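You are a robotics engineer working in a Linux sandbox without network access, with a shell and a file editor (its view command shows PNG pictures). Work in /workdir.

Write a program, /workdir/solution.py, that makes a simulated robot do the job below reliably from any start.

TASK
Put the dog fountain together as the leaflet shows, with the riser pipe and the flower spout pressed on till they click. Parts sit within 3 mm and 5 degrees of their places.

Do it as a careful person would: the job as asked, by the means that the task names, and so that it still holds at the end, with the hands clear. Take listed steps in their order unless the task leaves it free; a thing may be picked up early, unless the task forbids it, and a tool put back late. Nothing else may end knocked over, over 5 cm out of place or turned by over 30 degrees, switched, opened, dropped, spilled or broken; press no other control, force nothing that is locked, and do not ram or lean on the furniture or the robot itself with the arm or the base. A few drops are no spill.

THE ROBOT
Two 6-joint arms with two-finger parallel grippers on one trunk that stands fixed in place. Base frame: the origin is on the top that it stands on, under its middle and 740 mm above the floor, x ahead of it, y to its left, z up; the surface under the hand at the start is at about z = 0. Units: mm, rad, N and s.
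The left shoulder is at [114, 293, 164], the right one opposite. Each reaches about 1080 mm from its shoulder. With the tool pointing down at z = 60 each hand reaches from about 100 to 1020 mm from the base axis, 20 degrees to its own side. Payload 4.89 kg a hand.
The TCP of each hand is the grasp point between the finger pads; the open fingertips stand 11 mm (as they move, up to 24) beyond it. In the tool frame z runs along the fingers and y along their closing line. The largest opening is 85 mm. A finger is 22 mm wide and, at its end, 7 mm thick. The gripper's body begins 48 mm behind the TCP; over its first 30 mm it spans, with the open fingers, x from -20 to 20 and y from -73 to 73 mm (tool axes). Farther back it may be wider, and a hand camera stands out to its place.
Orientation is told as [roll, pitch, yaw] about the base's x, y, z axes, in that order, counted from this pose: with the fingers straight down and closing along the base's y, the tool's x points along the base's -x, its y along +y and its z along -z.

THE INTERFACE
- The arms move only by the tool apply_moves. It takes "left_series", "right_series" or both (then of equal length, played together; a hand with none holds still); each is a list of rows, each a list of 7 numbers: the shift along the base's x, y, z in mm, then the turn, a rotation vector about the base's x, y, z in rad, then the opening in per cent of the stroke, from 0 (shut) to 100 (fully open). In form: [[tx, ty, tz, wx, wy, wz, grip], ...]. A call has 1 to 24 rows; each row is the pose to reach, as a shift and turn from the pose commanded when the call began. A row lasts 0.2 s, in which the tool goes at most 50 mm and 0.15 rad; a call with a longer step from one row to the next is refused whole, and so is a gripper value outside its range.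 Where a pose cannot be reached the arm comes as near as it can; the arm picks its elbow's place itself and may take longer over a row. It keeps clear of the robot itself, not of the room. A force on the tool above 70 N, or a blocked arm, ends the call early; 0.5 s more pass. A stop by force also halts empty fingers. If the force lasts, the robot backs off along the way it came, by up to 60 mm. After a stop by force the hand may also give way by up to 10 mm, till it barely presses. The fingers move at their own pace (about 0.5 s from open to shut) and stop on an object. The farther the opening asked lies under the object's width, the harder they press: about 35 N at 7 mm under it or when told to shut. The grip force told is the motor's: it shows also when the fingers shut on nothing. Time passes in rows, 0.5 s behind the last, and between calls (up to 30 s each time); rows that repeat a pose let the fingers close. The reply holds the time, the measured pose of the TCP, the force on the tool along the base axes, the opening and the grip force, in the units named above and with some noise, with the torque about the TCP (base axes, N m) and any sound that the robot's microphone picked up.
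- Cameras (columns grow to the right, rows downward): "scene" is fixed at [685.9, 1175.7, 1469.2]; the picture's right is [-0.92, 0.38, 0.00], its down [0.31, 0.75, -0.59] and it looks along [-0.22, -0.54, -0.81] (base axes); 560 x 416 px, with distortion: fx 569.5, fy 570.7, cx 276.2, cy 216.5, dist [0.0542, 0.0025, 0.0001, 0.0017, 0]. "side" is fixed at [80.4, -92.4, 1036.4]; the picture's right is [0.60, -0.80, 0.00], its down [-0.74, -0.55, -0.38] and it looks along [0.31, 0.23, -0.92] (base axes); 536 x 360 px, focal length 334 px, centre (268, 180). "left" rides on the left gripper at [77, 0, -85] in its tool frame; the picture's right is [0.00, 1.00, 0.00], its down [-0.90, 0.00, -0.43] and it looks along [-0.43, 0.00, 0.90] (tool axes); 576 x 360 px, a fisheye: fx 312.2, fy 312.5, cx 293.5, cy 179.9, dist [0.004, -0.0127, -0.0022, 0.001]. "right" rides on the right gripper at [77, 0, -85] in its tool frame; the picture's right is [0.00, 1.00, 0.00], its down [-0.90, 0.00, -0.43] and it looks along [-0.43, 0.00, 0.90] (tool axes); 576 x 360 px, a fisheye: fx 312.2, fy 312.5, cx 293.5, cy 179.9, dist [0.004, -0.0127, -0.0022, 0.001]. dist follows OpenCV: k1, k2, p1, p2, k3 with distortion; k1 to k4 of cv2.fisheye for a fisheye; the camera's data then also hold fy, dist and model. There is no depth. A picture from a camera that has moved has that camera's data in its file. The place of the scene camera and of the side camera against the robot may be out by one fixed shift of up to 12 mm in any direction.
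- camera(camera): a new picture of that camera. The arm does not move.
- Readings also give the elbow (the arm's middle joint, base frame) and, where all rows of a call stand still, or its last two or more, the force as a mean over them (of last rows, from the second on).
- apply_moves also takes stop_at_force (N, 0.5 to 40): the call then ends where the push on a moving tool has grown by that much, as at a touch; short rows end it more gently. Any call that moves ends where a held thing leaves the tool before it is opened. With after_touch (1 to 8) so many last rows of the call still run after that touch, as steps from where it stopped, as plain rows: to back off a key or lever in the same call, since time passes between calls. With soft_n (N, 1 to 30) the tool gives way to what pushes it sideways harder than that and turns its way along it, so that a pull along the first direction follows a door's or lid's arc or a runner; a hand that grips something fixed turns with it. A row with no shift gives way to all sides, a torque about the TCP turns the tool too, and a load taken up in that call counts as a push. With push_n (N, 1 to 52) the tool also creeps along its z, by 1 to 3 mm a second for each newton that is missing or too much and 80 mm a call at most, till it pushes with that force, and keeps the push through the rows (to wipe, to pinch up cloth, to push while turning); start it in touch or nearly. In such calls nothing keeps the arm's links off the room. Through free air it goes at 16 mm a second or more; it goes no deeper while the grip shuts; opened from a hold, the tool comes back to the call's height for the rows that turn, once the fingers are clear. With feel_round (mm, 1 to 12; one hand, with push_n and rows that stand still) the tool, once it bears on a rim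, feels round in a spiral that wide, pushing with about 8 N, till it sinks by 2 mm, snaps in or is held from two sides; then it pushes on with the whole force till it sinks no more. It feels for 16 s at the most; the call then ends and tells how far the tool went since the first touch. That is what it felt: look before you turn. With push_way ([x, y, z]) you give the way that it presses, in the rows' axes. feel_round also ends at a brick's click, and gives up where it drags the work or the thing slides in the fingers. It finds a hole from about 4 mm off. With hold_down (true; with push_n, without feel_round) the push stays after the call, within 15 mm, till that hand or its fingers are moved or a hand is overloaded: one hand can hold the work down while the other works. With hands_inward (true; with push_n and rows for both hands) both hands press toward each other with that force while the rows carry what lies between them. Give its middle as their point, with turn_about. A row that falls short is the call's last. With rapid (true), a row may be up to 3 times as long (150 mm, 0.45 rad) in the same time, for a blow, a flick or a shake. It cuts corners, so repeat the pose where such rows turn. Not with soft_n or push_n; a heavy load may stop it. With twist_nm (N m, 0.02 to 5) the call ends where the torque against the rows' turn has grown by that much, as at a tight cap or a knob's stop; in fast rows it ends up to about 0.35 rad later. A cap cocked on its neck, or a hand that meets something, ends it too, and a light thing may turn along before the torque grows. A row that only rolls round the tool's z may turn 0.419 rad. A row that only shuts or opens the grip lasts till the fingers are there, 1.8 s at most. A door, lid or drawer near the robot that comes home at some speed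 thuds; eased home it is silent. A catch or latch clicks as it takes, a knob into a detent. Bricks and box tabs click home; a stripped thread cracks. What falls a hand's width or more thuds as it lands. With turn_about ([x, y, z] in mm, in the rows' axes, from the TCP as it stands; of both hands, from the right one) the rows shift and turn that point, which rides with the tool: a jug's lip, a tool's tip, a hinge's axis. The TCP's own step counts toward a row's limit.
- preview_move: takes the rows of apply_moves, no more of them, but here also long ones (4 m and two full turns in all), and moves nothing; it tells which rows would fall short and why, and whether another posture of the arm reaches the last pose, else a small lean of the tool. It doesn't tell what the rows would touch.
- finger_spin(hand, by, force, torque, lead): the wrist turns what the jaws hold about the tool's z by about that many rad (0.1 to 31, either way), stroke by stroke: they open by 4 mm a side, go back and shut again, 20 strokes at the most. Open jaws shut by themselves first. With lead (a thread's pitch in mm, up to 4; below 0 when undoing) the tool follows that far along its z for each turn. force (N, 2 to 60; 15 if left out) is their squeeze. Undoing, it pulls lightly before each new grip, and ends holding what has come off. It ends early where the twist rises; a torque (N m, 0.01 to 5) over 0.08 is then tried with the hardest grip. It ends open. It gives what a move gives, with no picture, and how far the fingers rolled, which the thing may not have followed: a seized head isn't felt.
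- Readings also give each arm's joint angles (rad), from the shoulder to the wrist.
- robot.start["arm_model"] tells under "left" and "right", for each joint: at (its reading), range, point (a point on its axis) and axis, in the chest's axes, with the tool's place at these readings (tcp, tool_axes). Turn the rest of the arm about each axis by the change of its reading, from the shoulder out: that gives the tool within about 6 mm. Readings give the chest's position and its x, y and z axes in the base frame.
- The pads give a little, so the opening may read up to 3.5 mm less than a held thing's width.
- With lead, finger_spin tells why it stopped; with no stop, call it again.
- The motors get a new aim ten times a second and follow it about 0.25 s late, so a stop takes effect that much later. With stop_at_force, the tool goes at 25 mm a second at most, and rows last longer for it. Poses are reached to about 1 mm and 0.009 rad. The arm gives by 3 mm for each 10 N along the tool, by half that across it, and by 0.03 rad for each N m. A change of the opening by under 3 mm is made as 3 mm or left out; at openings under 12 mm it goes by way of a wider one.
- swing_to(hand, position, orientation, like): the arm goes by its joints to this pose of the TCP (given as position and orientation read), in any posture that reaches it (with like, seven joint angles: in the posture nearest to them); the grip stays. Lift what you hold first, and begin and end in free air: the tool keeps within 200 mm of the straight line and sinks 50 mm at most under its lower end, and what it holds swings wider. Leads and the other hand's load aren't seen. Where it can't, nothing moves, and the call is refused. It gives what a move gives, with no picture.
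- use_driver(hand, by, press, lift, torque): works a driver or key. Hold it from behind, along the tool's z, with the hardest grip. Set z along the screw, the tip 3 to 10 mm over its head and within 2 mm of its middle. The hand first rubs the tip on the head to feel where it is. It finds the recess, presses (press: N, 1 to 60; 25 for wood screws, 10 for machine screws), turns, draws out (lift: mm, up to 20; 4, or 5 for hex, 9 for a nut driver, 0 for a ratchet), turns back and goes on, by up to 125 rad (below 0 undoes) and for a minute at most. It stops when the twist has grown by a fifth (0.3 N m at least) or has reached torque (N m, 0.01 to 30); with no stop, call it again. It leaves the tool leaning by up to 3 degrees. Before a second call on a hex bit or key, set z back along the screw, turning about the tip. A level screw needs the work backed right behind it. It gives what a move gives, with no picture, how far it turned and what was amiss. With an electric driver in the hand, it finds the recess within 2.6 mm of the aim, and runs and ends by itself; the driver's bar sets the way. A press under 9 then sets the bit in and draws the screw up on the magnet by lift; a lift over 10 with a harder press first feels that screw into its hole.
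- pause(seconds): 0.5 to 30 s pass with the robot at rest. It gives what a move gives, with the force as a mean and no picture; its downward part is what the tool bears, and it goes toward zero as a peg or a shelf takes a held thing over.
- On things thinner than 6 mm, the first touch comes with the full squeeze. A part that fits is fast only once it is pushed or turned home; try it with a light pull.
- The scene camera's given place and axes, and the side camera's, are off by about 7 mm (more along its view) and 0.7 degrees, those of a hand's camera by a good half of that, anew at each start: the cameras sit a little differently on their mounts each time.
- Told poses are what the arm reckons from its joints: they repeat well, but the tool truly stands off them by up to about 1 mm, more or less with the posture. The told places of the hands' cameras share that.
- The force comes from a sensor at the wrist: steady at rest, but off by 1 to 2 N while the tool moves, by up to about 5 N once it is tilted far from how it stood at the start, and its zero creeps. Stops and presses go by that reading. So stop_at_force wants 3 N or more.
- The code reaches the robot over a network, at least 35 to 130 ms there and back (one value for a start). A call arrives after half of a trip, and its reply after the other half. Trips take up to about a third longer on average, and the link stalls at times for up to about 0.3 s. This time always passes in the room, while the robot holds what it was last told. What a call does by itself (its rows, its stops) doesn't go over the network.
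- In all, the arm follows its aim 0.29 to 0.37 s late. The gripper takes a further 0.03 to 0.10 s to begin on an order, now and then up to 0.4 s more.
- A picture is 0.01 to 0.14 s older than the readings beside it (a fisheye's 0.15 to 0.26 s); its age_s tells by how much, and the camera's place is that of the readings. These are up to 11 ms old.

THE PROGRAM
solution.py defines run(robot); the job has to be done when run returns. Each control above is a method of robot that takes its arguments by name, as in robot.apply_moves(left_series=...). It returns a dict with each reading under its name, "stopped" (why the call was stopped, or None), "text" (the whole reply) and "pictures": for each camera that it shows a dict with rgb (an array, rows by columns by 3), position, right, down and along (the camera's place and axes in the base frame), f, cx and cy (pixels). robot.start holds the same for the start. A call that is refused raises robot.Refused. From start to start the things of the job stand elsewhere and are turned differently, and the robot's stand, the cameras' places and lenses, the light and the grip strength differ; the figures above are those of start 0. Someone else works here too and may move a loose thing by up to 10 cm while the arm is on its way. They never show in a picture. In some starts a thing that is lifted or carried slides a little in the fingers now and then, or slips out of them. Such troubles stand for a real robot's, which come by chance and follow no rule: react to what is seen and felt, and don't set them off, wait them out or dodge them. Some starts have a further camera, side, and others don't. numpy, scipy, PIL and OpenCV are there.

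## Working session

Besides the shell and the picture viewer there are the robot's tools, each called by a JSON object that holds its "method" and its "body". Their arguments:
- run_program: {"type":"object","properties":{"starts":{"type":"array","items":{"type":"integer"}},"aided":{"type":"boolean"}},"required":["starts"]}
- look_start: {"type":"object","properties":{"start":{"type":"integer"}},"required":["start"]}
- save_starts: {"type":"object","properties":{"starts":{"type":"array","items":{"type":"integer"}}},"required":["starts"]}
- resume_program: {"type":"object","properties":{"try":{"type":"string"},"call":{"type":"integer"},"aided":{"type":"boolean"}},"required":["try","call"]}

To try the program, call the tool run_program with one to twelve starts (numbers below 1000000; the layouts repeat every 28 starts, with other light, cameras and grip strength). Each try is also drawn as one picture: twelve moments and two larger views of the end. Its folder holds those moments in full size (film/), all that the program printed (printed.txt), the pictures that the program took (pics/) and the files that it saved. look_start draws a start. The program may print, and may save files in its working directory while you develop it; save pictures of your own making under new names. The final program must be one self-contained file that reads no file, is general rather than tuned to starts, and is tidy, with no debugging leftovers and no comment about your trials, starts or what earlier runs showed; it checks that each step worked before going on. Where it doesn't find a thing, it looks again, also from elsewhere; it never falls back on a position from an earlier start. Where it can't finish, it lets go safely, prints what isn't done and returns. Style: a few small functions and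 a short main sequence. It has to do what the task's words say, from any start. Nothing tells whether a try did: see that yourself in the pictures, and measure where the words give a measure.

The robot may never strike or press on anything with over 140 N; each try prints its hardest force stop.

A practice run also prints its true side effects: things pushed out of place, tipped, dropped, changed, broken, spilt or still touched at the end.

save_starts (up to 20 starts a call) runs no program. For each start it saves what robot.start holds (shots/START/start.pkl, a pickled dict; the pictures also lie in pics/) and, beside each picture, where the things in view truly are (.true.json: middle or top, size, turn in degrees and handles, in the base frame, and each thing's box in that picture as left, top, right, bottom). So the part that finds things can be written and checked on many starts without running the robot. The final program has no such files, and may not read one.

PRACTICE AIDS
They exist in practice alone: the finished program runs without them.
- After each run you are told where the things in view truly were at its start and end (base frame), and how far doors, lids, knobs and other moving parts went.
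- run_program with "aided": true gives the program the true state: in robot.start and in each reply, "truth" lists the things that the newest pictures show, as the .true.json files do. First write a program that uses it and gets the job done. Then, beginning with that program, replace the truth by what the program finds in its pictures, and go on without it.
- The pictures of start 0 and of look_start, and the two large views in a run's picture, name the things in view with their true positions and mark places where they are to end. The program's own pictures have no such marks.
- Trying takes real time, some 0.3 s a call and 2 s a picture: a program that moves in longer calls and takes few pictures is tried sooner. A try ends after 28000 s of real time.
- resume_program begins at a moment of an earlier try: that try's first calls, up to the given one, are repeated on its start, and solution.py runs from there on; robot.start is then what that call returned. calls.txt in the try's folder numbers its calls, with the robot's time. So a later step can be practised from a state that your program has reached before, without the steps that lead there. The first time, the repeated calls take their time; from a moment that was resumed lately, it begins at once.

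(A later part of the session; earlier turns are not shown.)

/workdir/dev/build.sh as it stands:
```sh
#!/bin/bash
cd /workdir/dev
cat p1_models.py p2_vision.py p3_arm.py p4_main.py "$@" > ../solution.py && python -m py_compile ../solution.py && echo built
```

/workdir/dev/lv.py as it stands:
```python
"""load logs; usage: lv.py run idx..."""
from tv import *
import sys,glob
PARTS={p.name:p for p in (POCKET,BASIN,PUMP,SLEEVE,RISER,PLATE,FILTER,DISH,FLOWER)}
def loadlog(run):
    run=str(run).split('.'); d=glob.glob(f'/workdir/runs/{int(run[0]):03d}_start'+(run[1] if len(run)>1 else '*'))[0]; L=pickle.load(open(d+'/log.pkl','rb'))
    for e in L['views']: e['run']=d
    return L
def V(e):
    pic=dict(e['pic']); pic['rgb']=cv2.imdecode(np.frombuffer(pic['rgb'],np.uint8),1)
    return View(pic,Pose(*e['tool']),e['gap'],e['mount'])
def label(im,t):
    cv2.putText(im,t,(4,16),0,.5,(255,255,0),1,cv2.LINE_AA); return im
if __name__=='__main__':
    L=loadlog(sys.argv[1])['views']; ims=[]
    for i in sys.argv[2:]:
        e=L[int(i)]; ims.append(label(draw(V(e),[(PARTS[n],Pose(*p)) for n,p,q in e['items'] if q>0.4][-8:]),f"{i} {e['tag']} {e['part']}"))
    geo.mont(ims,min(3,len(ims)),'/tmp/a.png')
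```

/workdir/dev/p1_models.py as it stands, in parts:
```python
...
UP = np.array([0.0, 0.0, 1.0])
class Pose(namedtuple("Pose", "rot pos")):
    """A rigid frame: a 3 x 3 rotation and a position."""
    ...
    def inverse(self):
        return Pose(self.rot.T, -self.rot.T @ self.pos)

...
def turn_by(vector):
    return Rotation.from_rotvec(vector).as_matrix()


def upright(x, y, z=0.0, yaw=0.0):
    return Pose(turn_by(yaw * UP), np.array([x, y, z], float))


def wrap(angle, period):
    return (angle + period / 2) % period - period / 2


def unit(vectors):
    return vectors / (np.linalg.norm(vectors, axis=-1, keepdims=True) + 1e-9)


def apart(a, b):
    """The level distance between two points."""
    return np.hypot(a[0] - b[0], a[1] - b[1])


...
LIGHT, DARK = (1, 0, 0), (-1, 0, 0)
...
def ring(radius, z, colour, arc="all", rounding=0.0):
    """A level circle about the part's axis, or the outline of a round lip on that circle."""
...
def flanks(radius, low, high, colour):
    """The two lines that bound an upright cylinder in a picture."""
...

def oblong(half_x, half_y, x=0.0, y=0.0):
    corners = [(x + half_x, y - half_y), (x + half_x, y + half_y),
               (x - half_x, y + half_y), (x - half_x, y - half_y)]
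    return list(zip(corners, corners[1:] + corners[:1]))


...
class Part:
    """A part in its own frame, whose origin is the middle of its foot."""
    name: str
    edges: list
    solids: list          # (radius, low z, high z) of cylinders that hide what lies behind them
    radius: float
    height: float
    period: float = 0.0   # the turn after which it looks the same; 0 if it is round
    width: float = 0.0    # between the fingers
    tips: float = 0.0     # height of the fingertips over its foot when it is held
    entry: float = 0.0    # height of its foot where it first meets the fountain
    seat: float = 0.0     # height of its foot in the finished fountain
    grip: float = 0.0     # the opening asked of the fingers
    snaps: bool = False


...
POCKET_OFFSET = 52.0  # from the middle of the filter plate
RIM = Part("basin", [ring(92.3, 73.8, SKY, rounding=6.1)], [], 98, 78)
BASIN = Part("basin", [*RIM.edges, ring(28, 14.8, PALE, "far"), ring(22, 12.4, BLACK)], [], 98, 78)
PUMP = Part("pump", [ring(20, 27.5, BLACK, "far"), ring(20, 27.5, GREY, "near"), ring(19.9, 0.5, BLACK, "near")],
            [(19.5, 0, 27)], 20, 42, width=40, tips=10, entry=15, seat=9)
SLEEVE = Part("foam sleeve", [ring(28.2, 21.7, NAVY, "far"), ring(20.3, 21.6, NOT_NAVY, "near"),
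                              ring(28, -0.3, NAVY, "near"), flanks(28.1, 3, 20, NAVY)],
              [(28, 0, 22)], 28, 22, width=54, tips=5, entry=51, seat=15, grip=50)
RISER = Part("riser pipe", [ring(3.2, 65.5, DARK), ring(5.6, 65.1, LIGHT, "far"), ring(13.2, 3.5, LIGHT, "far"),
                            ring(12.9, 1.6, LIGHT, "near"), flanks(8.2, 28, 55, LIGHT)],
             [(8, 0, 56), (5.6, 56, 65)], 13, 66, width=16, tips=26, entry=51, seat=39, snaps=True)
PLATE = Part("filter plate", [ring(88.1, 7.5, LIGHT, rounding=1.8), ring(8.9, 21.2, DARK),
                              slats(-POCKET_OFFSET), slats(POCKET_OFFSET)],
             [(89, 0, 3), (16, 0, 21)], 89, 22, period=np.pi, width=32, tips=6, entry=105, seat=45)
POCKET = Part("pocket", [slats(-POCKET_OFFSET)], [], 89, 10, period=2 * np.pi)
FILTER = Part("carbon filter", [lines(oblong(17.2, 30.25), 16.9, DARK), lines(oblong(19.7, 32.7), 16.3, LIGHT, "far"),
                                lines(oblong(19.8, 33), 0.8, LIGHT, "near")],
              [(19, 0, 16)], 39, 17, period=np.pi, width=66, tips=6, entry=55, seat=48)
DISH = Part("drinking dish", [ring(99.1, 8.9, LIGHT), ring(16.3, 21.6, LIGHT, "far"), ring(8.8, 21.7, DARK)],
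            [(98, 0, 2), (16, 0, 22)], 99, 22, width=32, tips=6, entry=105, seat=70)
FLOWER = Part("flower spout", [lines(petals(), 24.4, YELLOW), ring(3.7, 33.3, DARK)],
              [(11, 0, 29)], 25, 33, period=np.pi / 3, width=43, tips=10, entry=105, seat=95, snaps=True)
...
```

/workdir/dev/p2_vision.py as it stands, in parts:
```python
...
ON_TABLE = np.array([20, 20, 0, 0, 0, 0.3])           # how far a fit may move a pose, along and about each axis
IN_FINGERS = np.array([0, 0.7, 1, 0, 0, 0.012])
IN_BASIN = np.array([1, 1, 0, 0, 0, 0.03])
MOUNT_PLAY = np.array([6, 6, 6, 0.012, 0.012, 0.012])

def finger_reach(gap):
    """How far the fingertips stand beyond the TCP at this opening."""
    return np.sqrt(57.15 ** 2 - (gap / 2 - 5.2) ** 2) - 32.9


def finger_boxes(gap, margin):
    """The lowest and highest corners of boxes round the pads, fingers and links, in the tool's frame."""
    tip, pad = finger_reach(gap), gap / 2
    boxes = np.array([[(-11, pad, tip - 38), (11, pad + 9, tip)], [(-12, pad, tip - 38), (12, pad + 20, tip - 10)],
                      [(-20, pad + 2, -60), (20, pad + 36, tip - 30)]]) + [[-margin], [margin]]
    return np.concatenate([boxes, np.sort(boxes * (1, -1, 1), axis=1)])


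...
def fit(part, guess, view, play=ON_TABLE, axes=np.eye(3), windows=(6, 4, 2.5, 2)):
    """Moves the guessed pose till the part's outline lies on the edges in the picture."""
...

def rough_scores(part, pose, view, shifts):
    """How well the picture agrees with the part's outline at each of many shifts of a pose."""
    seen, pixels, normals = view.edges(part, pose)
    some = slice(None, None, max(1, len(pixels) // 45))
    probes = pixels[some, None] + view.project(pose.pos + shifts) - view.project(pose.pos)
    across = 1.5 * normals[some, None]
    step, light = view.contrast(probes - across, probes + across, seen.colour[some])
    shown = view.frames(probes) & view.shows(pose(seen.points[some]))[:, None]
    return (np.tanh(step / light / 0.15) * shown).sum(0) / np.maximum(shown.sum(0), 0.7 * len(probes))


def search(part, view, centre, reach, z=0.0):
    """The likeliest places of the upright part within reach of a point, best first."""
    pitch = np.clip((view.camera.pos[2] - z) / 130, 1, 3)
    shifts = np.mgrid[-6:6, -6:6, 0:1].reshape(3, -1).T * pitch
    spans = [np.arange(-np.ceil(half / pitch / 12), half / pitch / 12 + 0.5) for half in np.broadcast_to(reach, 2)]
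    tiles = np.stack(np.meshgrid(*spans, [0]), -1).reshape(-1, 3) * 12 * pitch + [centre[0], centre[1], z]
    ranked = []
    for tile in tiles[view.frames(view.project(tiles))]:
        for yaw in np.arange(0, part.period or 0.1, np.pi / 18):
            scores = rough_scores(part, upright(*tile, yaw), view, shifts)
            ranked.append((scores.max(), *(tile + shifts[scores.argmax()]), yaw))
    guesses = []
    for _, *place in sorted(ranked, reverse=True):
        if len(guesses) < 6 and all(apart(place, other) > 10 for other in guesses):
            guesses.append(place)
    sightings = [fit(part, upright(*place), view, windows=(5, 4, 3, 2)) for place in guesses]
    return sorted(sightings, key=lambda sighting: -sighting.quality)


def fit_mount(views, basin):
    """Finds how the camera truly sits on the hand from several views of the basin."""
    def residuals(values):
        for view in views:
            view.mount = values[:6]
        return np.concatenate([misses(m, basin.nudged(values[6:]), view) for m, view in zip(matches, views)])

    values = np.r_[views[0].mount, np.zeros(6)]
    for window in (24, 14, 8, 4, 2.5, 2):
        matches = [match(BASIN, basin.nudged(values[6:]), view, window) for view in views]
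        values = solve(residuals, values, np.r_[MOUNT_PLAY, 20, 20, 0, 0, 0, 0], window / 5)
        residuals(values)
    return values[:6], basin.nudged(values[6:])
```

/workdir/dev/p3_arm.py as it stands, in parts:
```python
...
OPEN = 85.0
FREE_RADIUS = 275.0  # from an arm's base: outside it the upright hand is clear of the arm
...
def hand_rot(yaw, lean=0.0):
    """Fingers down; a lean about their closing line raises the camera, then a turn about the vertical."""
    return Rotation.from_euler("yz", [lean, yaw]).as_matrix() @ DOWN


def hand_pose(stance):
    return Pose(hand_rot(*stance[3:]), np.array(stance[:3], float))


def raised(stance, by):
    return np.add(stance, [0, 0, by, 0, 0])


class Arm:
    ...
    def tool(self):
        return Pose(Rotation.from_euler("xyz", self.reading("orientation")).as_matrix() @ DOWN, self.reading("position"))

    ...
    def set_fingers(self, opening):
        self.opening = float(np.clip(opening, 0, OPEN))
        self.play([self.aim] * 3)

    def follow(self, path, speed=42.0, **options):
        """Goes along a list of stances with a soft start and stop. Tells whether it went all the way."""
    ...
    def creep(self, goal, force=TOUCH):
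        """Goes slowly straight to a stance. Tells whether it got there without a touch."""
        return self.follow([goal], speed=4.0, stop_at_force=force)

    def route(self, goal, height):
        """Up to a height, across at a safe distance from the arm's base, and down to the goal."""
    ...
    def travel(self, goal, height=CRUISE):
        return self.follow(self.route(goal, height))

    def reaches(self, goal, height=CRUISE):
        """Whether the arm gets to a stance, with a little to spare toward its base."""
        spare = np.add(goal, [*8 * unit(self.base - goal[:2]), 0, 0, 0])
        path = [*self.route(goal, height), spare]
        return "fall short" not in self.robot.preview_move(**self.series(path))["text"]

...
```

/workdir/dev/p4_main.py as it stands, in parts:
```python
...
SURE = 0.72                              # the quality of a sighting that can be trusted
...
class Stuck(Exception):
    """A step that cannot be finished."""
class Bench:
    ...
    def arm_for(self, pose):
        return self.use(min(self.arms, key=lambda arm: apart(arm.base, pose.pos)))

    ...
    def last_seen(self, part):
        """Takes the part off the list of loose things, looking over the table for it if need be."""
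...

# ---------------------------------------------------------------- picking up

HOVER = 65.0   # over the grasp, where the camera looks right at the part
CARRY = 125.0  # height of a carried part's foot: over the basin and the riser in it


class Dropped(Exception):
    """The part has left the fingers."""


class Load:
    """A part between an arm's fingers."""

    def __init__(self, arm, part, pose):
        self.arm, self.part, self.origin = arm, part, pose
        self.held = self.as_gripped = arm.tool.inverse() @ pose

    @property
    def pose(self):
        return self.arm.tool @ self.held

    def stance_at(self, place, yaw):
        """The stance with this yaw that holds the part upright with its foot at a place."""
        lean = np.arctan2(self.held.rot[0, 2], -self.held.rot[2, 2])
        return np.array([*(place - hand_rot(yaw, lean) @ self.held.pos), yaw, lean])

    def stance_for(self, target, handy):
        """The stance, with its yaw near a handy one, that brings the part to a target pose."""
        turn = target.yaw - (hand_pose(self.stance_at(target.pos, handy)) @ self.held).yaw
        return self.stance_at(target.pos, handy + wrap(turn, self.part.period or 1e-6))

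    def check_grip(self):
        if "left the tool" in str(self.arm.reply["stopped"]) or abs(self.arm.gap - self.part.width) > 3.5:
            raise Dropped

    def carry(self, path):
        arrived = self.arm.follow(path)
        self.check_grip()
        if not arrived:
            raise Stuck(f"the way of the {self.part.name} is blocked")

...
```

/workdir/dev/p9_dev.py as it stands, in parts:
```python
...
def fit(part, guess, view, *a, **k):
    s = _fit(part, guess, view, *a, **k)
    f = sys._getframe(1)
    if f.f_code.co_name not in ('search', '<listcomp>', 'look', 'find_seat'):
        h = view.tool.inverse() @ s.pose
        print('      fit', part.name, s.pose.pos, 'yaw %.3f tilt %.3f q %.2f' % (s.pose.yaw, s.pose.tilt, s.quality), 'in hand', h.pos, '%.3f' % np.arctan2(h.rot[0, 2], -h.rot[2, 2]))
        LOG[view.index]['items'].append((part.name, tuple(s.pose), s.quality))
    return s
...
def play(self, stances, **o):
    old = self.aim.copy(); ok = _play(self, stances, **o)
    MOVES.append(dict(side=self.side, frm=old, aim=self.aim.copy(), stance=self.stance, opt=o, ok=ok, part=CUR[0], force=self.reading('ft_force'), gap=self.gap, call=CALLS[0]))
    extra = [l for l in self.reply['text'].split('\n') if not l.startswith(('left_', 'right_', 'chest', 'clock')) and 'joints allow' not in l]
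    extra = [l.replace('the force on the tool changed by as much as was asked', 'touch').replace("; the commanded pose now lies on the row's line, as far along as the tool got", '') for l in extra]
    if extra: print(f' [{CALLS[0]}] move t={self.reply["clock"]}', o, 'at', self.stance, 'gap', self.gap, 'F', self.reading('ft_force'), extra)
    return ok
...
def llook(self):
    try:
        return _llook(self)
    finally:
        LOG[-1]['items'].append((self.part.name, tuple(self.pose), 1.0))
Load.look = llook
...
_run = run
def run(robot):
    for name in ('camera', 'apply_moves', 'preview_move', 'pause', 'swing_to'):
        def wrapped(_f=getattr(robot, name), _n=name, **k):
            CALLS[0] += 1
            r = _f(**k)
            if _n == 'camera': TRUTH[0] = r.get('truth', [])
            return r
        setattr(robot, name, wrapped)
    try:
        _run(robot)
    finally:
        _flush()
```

```bash
cd /workdir/dev && python - <<'E'
import re
s=open('p2_vision.py').read()
old=s[s.index('    sightings = [fit(part, upright(*place), view, windows=(5, 4, 3, 2))'):s.index('def fit_mount')]
new='''    sightings = [fit(part, upright(*place), view, windows=(5, 4, 3, 2)) for place in guesses]
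    if part.period:
        sightings = [best_turn(part, seen.pose, view, 0.6) if seen.quality > 0.55 else seen for seen in sightings]
    return sorted(sightings, key=lambda sighting: -sighting.quality)


'''
s=s.replace(old,new)
s=s.replace('''def rough_scores''','''def best_turn(part, pose, view, reach, play=ON_TABLE):
    """The best fit among many turns of a pose, since a row of slots also fits when it is one slot off."""
    turns = np.arange(-reach, reach, 0.04)
    fits = [fit(part, upright(*pose.pos, pose.yaw + turn), view, play, windows=(2.5, 2, 2)) for turn in turns]
    return max(fits, key=lambda seen: seen.quality - 0.02 * apart(seen.pose.pos, pose.pos)
               - 0.03 * abs(wrap(seen.pose.yaw - pose.yaw, 2 * np.pi)))


def rough_scores''')
open('p2_vision.py','w').write(s)
E
cat > t9.py <<'E'
from lv import *
for st in range(1,13):
    L=loadlog(f'10.{st}')['views']
    for k,e in enumerate(L):
        ts=[t for t in e['truth'] if t['name']=='filter plate']
        if not ts: continue
        if (e['tag']=='pick_up' and e['part']=='filter plate' and Pose(*e['tool']).pos[2]>60) or (e['tag']=='calibrate' and e['side']=='left' and Pose(*e['tool']).pos[2]>300):
            v=V(e)
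            if not v.mount.any(): v.mount=[x['mount'] for x in L if x['side']=='left' and x['mount'].any()][0]
            t=time.time(); s=search(PLATE,v,np.array(ts[0]['centre'])+5,15)
            if s: print(st,k,e['tag'],(s[0].pose.pos-ts[0]['centre'])[:2],'%.1f'%wrap(np.degrees(s[0].pose.yaw)-ts[0]['yaw'],90),[round(float(x.quality),2) for x in s[:3]],'%.1fs'%(time.time()-t))
E
python t9.py
```

```text
1 8 calibrate [-0.944 -0.716] 0.4 [1.0, 0.35, 0.3] 0.3s
1 9 calibrate [-0.904 -0.128] 0.5 [1.0, 0.29, 0.27] 0.3s
1 32 pick_up [-0.399 -0.217] 0.3 [0.99, 0.32, 0.3] 0.4s
2 8 calibrate [ 1.768 -0.052] 0.1 [0.99, 0.3, 0.25] 0.3s
2 9 calibrate [ 2.4   -0.614] 0.2 [1.0, 0.39, 0.23] 0.3s
2 39 pick_up [ 1.615 -0.794] 0.1 [0.99, 0.44, 0.34] 0.4s
2 41 pick_up [ 1.882 -0.79 ] 0.1 [1.0, 0.44, 0.38] 0.4s
2 43 pick_up [ 1.153 -0.577] 0.1 [1.0, 0.43, 0.36] 0.4s
2 45 pick_up [ 1.804 -0.694] 0.1 [0.99, 0.44, 0.35] 0.4s
2 47 pick_up [ 1.987 -0.79 ] 0.1 [1.0, 0.43, 0.36] 0.4s
2 49 pick_up [ 1.951 -0.809] 0.1 [1.0, 0.45, 0.34] 0.4s
2 51 pick_up [ 1.913 -0.472] 0.1 [1.0, 0.44, 0.37] 0.4s
2 53 pick_up [ 1.984 -0.799] 0.1 [1.0, 0.46, 0.35] 0.4s
3 15 calibrate [ 0.768 -0.931] 0.2 [0.98, 0.37, 0.2] 0.3s
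3 16 calibrate [ 0.55  -0.359] 0.3 [0.99, 0.28, 0.28] 0.3s
3 23 calibrate [1.046 0.746] 0.2 [0.98, 0.38, 0.29] 0.3s
4 8 calibrate [ 0.886 -1.219] -0.2 [0.94, 0.33, 0.22] 0.3s
4 9 calibrate [ 1.323 -0.335] -0.1 [0.94, 0.27, 0.22] 0.3s
4 33 pick_up [ 0.952 -1.085] -0.2 [1.0, 0.47, 0.47] 0.4s
5 8 calibrate [-0.677 -0.598] 0.0 [1.0, 0.32, 0.27] 0.3s
5 9 calibrate [-0.602 -0.327] 0.1 [1.0, 0.34, 0.25] 0.3s
6 8 calibrate [-0.177 -0.034] -0.5 [0.97, 0.32, 0.21] 0.3s
6 9 calibrate [-0.083  0.441] -0.4 [0.98, 0.31, 0.31] 0.3s
7 8 calibrate [-0.748  0.244] 0.1 [0.98, 0.33, 0.23] 0.3s
7 9 calibrate [-0.204  0.858] 0.2 [1.0, 0.25, 0.23] 0.3s
7 34 pick_up [-0.002  0.204] 0.1 [1.0, 0.46, 0.32] 0.4s
7 36 pick_up [-0.346  0.176] 0.1 [1.0, 0.45, 0.33] 0.4s
7 38 pick_up [-0.002  0.476] 0.1 [1.0, 0.44, 0.34] 0.4s
7 40 pick_up [-0.188  0.221] 0.2 [1.0, 0.48, 0.33] 0.4s
7 42 pick_up [0.084 0.223] 0.1 [1.0, 0.42, 0.35] 0.4s
7 44 pick_up [-0.157  0.217] 0.1 [1.0, 0.45, 0.33] 0.4s
7 46 pick_up [-0.242  0.038] 0.1 [0.99, 0.42, 0.35] 0.4s
7 48 pick_up [-0.159  0.233] 0.1 [1.0, 0.41, 0.34] 0.4s
8 8 calibrate [-0.005 -0.666] 0.2 [0.96, 0.27, 0.2] 0.3s
8 9 calibrate [-0.975  0.043] 0.2 [0.98, 0.3, 0.19] 0.3s
9 8 calibrate [ 0.111 -0.702] 0.2 [1.0, 0.33, 0.26] 0.3s
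9 9 calibrate [ 0.139 -0.625] 0.3 [0.99, 0.25, 0.24] 0.3s
10 8 calibrate [-0.337 -1.766] 0.1 [0.99, 0.35, 0.26] 0.3s
10 9 calibrate [-2.059 -0.959] 0.1 [1.0, 0.33, 0.26] 0.3s
11 8 calibrate [-0.601 -0.895] -0.2 [0.99, 0.3, 0.3] 0.3s
11 9 calibrate [-1.186 -0.47 ] -0.1 [1.0, 0.36, 0.3] 0.3s
11 32 pick_up [-0.084 -0.695] -0.2 [1.0, 0.38, 0.35] 0.4s
12 8 calibrate [ 2.039 -0.878] -0.1 [0.99, 0.37, 0.25] 0.3s
12 9 calibrate [ 0.927 -0.951] -0.1 [1.0, 0.29, 0.2] 0.3s
```

```bash
cd /workdir/dev && cp p4_main.py p4_old2.txt && python - <<'E'
s=open('p1_models.py').read()
s=s.replace('''    grip: float = 0.0     # the opening asked of the fingers
''','')
s=s.replace('width=54, tips=5, entry=51, seat=15, grip=50)','''width=56, tips=7, entry=51, seat=15)
SQUEEZED = Part("squeezed sleeve", [flattened(edge, 0.69) for edge in SLEEVE.edges], [], 28, 22, width=38)''')
s=s.replace('''def oblong(''','''def flattened(edge, share):
    """An edge of a part that is squeezed along its y to a share of its width."""
    scale = np.array([1, share, 1])

    def seen_from(eye):
        points, outward, along, colour = edge(eye / scale)
        return points * scale, unit(outward / scale), unit(along * scale), colour
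    return seen_from


def oblong(''')
old=s[s.index('RISER = Part('):s.index('PLATE = Part(')]
new='''TIP = Part("riser's tip", [ring(3.2, 65.5, DARK), ring(5.6, 65.1, LIGHT, "far")], [], 6, 130, seat=39)
RISER = Part("riser pipe", [*TIP.edges, ring(13.2, 3.5, LIGHT, "far"), ring(12.9, 1.6, LIGHT, "near"),
                            flanks(8.2, 28, 55, LIGHT)],
             [(8, 0, 56), (5.6, 56, 65)], 13, 66, width=16, tips=26, entry=51, seat=39, snaps=True)
'''
s=s.replace(old,new)
s=s.rstrip('\n')+'\nAIMED_AT = {PUMP: BASIN, SLEEVE: PUMP, RISER: SLEEVE, PLATE: TIP, DISH: TIP, FLOWER: TIP}\n'
open('p1_models.py','w').write(s)

s=open('p4_main.py').read()
head=s[:s.index('# ---------------------------------------------------------------- picking up')]
body='''# ---------------------------------------------------------------- picking up

HOVER = 65.0   # over the grasp, where the camera looks right at the part
CARRY = 125.0  # height of a carried part's foot: over the basin and the riser in it


class Dropped(Exception):
    """The part has left the fingers."""


def grasp_stance(part, pose, yaw, lean):
    """Where the pads meet the part's middle, with their lowest corner at the part's height for the tips."""
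    along = hand_rot(yaw, lean)[:, 2]
    contact = pose([0, 0, part.tips + 11 * np.sin(abs(lean)) + 6 * np.cos(lean)])
    return np.array([*(contact - (finger_reach(part.width) - 6) * along), yaw, lean])


def open_for(part):
    return min(OPEN, part.width + (7 if part is PLATE else 14))


class Load:
    """A part that stands at a pose, and how an arm's fingers hold it once they have gripped it there."""

    def __init__(self, arm, part, pose, yaw, lean):
        self.arm, self.part = arm, part
        self.shape = SQUEEZED if part is SLEEVE else part
        self.origin = pose if part.period else upright(*pose.pos, yaw)
        self.grasp = grasp_stance(part, pose, yaw, lean)
        self.held = self.as_gripped = hand_pose(self.grasp).inverse() @ self.origin

    @property
    def pose(self):
        return self.arm.tool @ self.held

    def stance_at(self, place, yaw):
        """The stance with this yaw that holds the part upright with its foot at a place."""
        lean = np.arctan2(self.held.rot[0, 2], -self.held.rot[2, 2])
        return np.array([*(place - hand_rot(yaw, lean) @ self.held.pos), yaw, lean])

    def stance_for(self, target, handy):
        """The stance, with its yaw near a handy one, that brings the part to a target pose."""
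        turn = target.yaw - (hand_pose(self.stance_at(target.pos, handy)) @ self.held).yaw
        return self.stance_at(target.pos, handy + wrap(turn, self.part.period or 1e-6))

    def is_held(self):
        return self.shape.width - 3.5 < self.arm.gap < self.part.width + 3.5

    def grip(self):
        """Shuts the fingers. Tells whether they hold the part."""
        self.arm.set_fingers(0)
        self.held = self.as_gripped = self.arm.tool.inverse() @ self.origin
        return self.is_held()

    def check_grip(self):
        if "left the tool" in str(self.arm.reply["stopped"]) or not self.is_held():
            raise Dropped

    def carry(self, path):
        arrived = self.arm.follow(path)
        self.check_grip()
        if not arrived:
            raise Stuck(f"the way of the {self.part.name} is blocked")

    def look(self):
        """Takes a picture and finds in it how far the part has slid in the fingers."""
        view = self.arm.look()
        gripped, now = view.tool @ self.as_gripped, self.pose
        fits = [fit(self.shape, Pose(gripped.rot, gripped.pos - slide * UP), view, IN_FINGERS,
                    turn_by(view.tool.yaw * UP), (3, 2)) for slide in range(-4, 17, 2)]
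        best = max(fits, key=lambda seen: seen.quality - 0.008 * abs(seen.pose.pos[2] - now.pos[2]))
        print("      in hand", best.pose.pos - gripped.pos, round(best.quality, 2))
        if best.quality > 0.5:
            self.held = view.tool.inverse() @ best.pose
        view.screens = [(self.pose, [(0.8 * self.part.radius, 0, self.part.height / 2), *self.part.solids])]
        return view

    def let_go(self):
        self.arm.set_fingers(self.part.width + 7)
        self.arm.follow([raised(self.arm.aim, HOVER)])
        self.arm.set_fingers(OPEN)


def clearance(stance, opening, things):
    """The least level distance between the fingers and the things that reach up to them."""
    shares = np.mgrid[0:1:3j, 0:1:3j, 0:1:3j].reshape(3, -1).T
    points = hand_pose(stance)(np.concatenate([low + shares * (high - low) for low, high in finger_boxes(opening, 0)]))
    gaps = [apart(point, pose.pos) - part.radius
            for part, pose in things for point in points[points[:, 2] < pose.pos[2] + part.height + 3]]
    return min(gaps, default=np.inf)


def plan_grasp(bench, part):
    """A grasp with the least lean with which an arm reaches the part, clear of its neighbours, or None."""
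    pose = bench.last_seen(part)
    arm = bench.arm_for(pose)
    offset = pose.pos[:2] - arm.base
    handy = np.arctan2(offset[1], offset[0]) if np.hypot(*offset) < FREE_RADIUS else 0.0
    leeway = [-0.7, -0.35, 0, 0.35, 0.7] if part is PLATE else [0]  # the fingers pass between the pockets
    yaws = np.add.outer(pose.yaw + (part.period or 0.3) * np.arange(-6, 7), leeway).ravel()
    things = [*bench.loose, (BASIN, bench.fountain)]

    def cost(yaw):
        room = clearance(grasp_stance(part, pose, yaw, 0), open_for(part), things)
        return abs(yaw - handy) + max(0, 12 - room) / 4
    yaws = sorted(yaws[np.abs(yaws) < 2], key=cost)[:3]
    plans = (Load(arm, part, pose, yaw, lean) for lean in (0, 0.12, 0.24, 0.36, 0.48, 0.58) for yaw in yaws)
    return next((plan for plan in plans if arm.reaches(plan.grasp)), None)


def pick_up(bench, plan):
    """Goes to the part, looks at it afresh and grips it. Returns the load, or None if it has to be tried again."""
    arm, part, guess = plan.arm, plan.part, plan.origin
    arm.travel(raised(plan.grasp, HOVER))
    view = arm.look()
    found = bench.sightings(part, view, guess.pos, 15) or bench.sightings(part, view, guess.pos, 120)
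    if not found:
        return None
    pose = found[0]
    turn = wrap(pose.yaw - guess.yaw, part.period or 1e-6)
    if apart(pose.pos, guess.pos) < 12 and abs(turn) < 0.25:
        load = Load(arm, part, pose, plan.grasp[3] + turn, plan.grasp[4])
        arm.opening = open_for(part)
        arm.follow([raised(load.grasp, 45)])
        if arm.creep(load.grasp):
            there = fit(part, pose, arm.look())
            if there.quality > 0.4 and apart(there.pose.pos, pose.pos) < 2.5 and load.grip():
                return load
        load.let_go()
    bench.loose.insert(0, (part, pose))
    return None


def put_back(bench, load):
    """Sets the part down where it came from."""
    down = load.stance_for(load.origin, load.grasp[3])
    load.carry(load.arm.route(raised(down, 30), down[2] + CARRY))
    load.arm.creep(raised(down, -3))
    load.let_go()
    bench.loose.insert(0, (load.part, load.origin))


# ---------------------------------------------------------------- putting in

def sight_fountain(bench, view):
    """Finds the middle of the fountain afresh. Returns how far it has moved, or None if it is not seen."""
    mark = DISH if DISH in bench.done else RIM
    for reach in (10, 120):
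        for seen in search(mark, view, bench.fountain.pos, reach, mark.seat)[:1]:
            if seen.quality > 0.6:
                before, bench.fountain = bench.fountain, upright(*seen.pose.pos[:2])
                return apart(before.pos, bench.fountain.pos)
    return None


def planned_seat(bench, part):
    """Where the part is to go, and a handy yaw for the hand there: the pockets lie to the left and right."""
    if part is not FILTER:
        return bench.fountain @ upright(0, 0, part.seat, np.pi / 2), 0.0
    yaw = np.pi / 2 if bench.done[-1] is PLATE else -np.pi / 2
    return bench.fountain @ upright(0, 0, part.seat, yaw) @ upright(-POCKET_OFFSET, 0), yaw


def sight_seat(bench, part, view):
    """The part's seat as the view shows it, or None."""
    seat, _ = planned_seat(bench, part)
    if part is FILTER:
        plate = best_turn(POCKET, upright(*bench.fountain.pos[:2], PLATE.seat, seat.yaw), view, np.pi, IN_BASIN)
        print("      pocket", plate.pose.pos, round(plate.pose.yaw, 3), round(plate.quality, 2))
        return plate.pose @ upright(-POCKET_OFFSET, 0, FILTER.seat - PLATE.seat) if plate.quality > SURE else None
    mark = AIMED_AT[part]
    for seen in search(mark, view, seat.pos, 5, mark.seat):
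        if seen.quality > 0.5 and apart(seen.pose.pos, seat.pos) < 5:
            return upright(*seen.pose.pos[:2], part.seat, seat.yaw)
    return None


def find_seat(bench, plan):
    """Looks at the seat with the hand still empty, and from where it looks at the part, so that errors cancel."""
    arm = plan.arm
    arm.opening = OPEN
    for ahead, higher in ((0, 0), (0, 0), (30, 20), (0, 0), (40, 90), (0, 0), (-15, 20)):
        arm.travel(plan.stance_for(*planned_seat(bench, plan.part)) + [ahead, 0, HOVER + higher, 0, 0])
        view = arm.look()
        moved = sight_fountain(bench, view)
        seat = sight_seat(bench, plan.part, view) if moved is not None and moved < 15 else None
        if seat:
            return seat
    raise Stuck(f"the place for the {plan.part.name} was not found")


def bring_over(bench, load, seat):
    """Carries the part to just over its seat, unless the fountain has moved. Tells whether it is there."""
    arm, part = load.arm, load.part
    _, handy = planned_seat(bench, part)
    aside = 135 if part.radius > 50 else 0
    load.carry([raised(arm.aim, 88)])
    for further, higher in ((0, 0), (30, 30), (60, 80)):
        over = load.stance_at(bench.fountain([0, (aside + further) * np.sign(arm.base[1]), CARRY + higher]), handy)
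        load.carry(arm.route(over, over[2]))
        moved = sight_fountain(bench, load.look())
        if moved is not None:
            break
    if moved is None or moved > 6:
        return False
    ready = raised(load.stance_for(seat, handy), part.entry - part.seat + 12)
    load.carry([np.r_[ready[:2], arm.aim[2], ready[3:]], ready])
    load.look()
    load.carry([raised(load.stance_for(seat, handy), part.entry - part.seat + 6)])
    return True


def is_down(load):
    """Whether the part has reached its seat. Where the hand is too high for that, the part may have slid in it."""
    load.check_grip()
    print("   stopped over the seat by", round(load.pose.pos[2] - load.part.seat, 2), load.pose.pos)
    if load.pose.pos[2] - load.part.seat > 3.5 and not load.arm.heard_snap:
        load.look()
    return load.pose.pos[2] - load.part.seat <= 3.5 or load.arm.heard_snap


def lower_in(load, seat):
    """Lowers the part onto its seat and presses it till it clicks, if it is to. Tells whether it is home."""
    arm = load.arm
    arm.heard_snap = False
    for reach in (3, 5):
        arm.creep(raised(load.stance_for(seat, arm.aim[3]), -3.5))
        if is_down(load):
            break
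        arm.play([arm.aim] * 2, push_n=9, feel_round=reach, push_way=[0, 0, -1])
        if is_down(load):
            break
        load.carry([raised(load.stance_for(seat, arm.aim[3]), load.pose.pos[2] - load.part.seat + 5)])
    else:
        return False
    for force in (15, 25, 35):
        if load.part.snaps and not arm.heard_snap:
            arm.creep(raised(arm.aim, -12), force)
    return arm.heard_snap or not load.part.snaps


def slip_on(load, seat):
    """Sets the squeezed sleeve on the pump and lets it spring round; the fingers then jiggle it down."""
    arm = load.arm
    arm.creep(raised(load.stance_for(seat, arm.aim[3]), SLEEVE.height), 4)
    load.check_grip()
    arm.set_fingers(SLEEVE.width + 1)
    sideways = np.r_[hand_rot(*arm.aim[3:])[:, 1], 0, 0]
    arm.follow([raised(arm.aim + shift * sideways, -depth)
                for shift, depth in ((1.5, 2), (-1.5, 5), (2.5, 8), (-2.5, 11), (0, 14))], speed=1.5)
    return True


def is_seated(arm, part, seat):
    """Whether the part is seen lying level on its seat, from where the hand is or from a little way off."""
    for shift in ([0, 0, 0, 0, 0], [25, 0, 25, 0, 0]):
        arm.follow([arm.aim + shift])
        seen = fit(part, seat, arm.look(), ON_SEAT)
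        print("   check", seen.pose.pos - seat.pos, round(seen.quality, 2))
        if seen.quality > 0.55 and apart(seen.pose.pos, seat.pos) < 5 and abs(seen.pose.pos[2] - part.seat) < 3:
            return True
    return False


def take_out(load, seat):
    """Grips a part again that does not lie right on its seat."""
    arm = load.arm
    down = load.stance_for(seat, arm.aim[3])
    arm.opening = open_for(load.part) + 8 * (load.part is SLEEVE)
    arm.follow([raised(down, HOVER), raised(down, 45)])
    arm.creep(down)
    arm.set_fingers(0)
    load.check_grip()


def put_in(bench, load, seat):
    """Sets the part in and lets go. Tells whether it sits there; if it does not, it is in the hand."""
    if not (bring_over(bench, load, seat) and (slip_on if load.part is SLEEVE else lower_in)(load, seat)):
        return False
    load.let_go()
    if is_seated(load.arm, load.part, seat):
        return True
    if load.part.snaps:
        raise Stuck(f"the {load.part.name} has clicked but is not seen in its place")
    take_out(load, seat)
    return False


def install(bench, part):
    for _ in range(8):
        plan = plan_grasp(bench, part)
        seat = plan and find_seat(bench, plan)
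        load = plan and pick_up(bench, plan)
        if not load:
            continue
        try:
            if put_in(bench, load, seat):
                bench.done.append(part)
                return
            put_back(bench, load)
        except Dropped:
            bench.loose.insert(0, (part, upright(*load.pose.pos[:2], 0, load.pose.yaw)))
            load.let_go()
            load.arm.look()
    raise Stuck(f"the {part.name} could not be put in")


'''
tail=s[s.index('def run(robot):'):]
open('p4_main.py','w').write(head+body+tail)

s=open('p2_vision.py').read()
s=s.replace('''MOUNT_PLAY =''','''ON_SEAT = np.array([2, 2, 2, 0, 0, 0.05])
MOUNT_PLAY =''')
open('p2_vision.py','w').write(s)

s=open('p9_dev.py').read()
s=s.replace("('search', '<listcomp>', 'look', 'find_seat')","('search', '<listcomp>', 'look', 'best_turn')")
s=s.replace("LOG[-1]['items'].append((self.part.name,","LOG[-1]['items'].append((self.shape.name,")
open('p9_dev.py','w').write(s)
s=open('lv.py').read()
s=s.replace("(POCKET,BASIN,","(POCKET,TIP,SQUEEZED,BASIN,")
open('lv.py','w').write(s)
E
./build.sh p9_dev.py
```

```text
built
```

```bash
cd /workdir/dev && sed -i 's/\[\], 6, 130, seat=39)/[], 6, 66, seat=39)/' p1_models.py && sed -i 's/        self.arm.set_fingers(self.part.width + 7)/        self.arm.set_fingers(max(self.arm.opening, self.part.width + 7))/' p4_main.py && ./build.sh p9_dev.py
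```

```text
built
```

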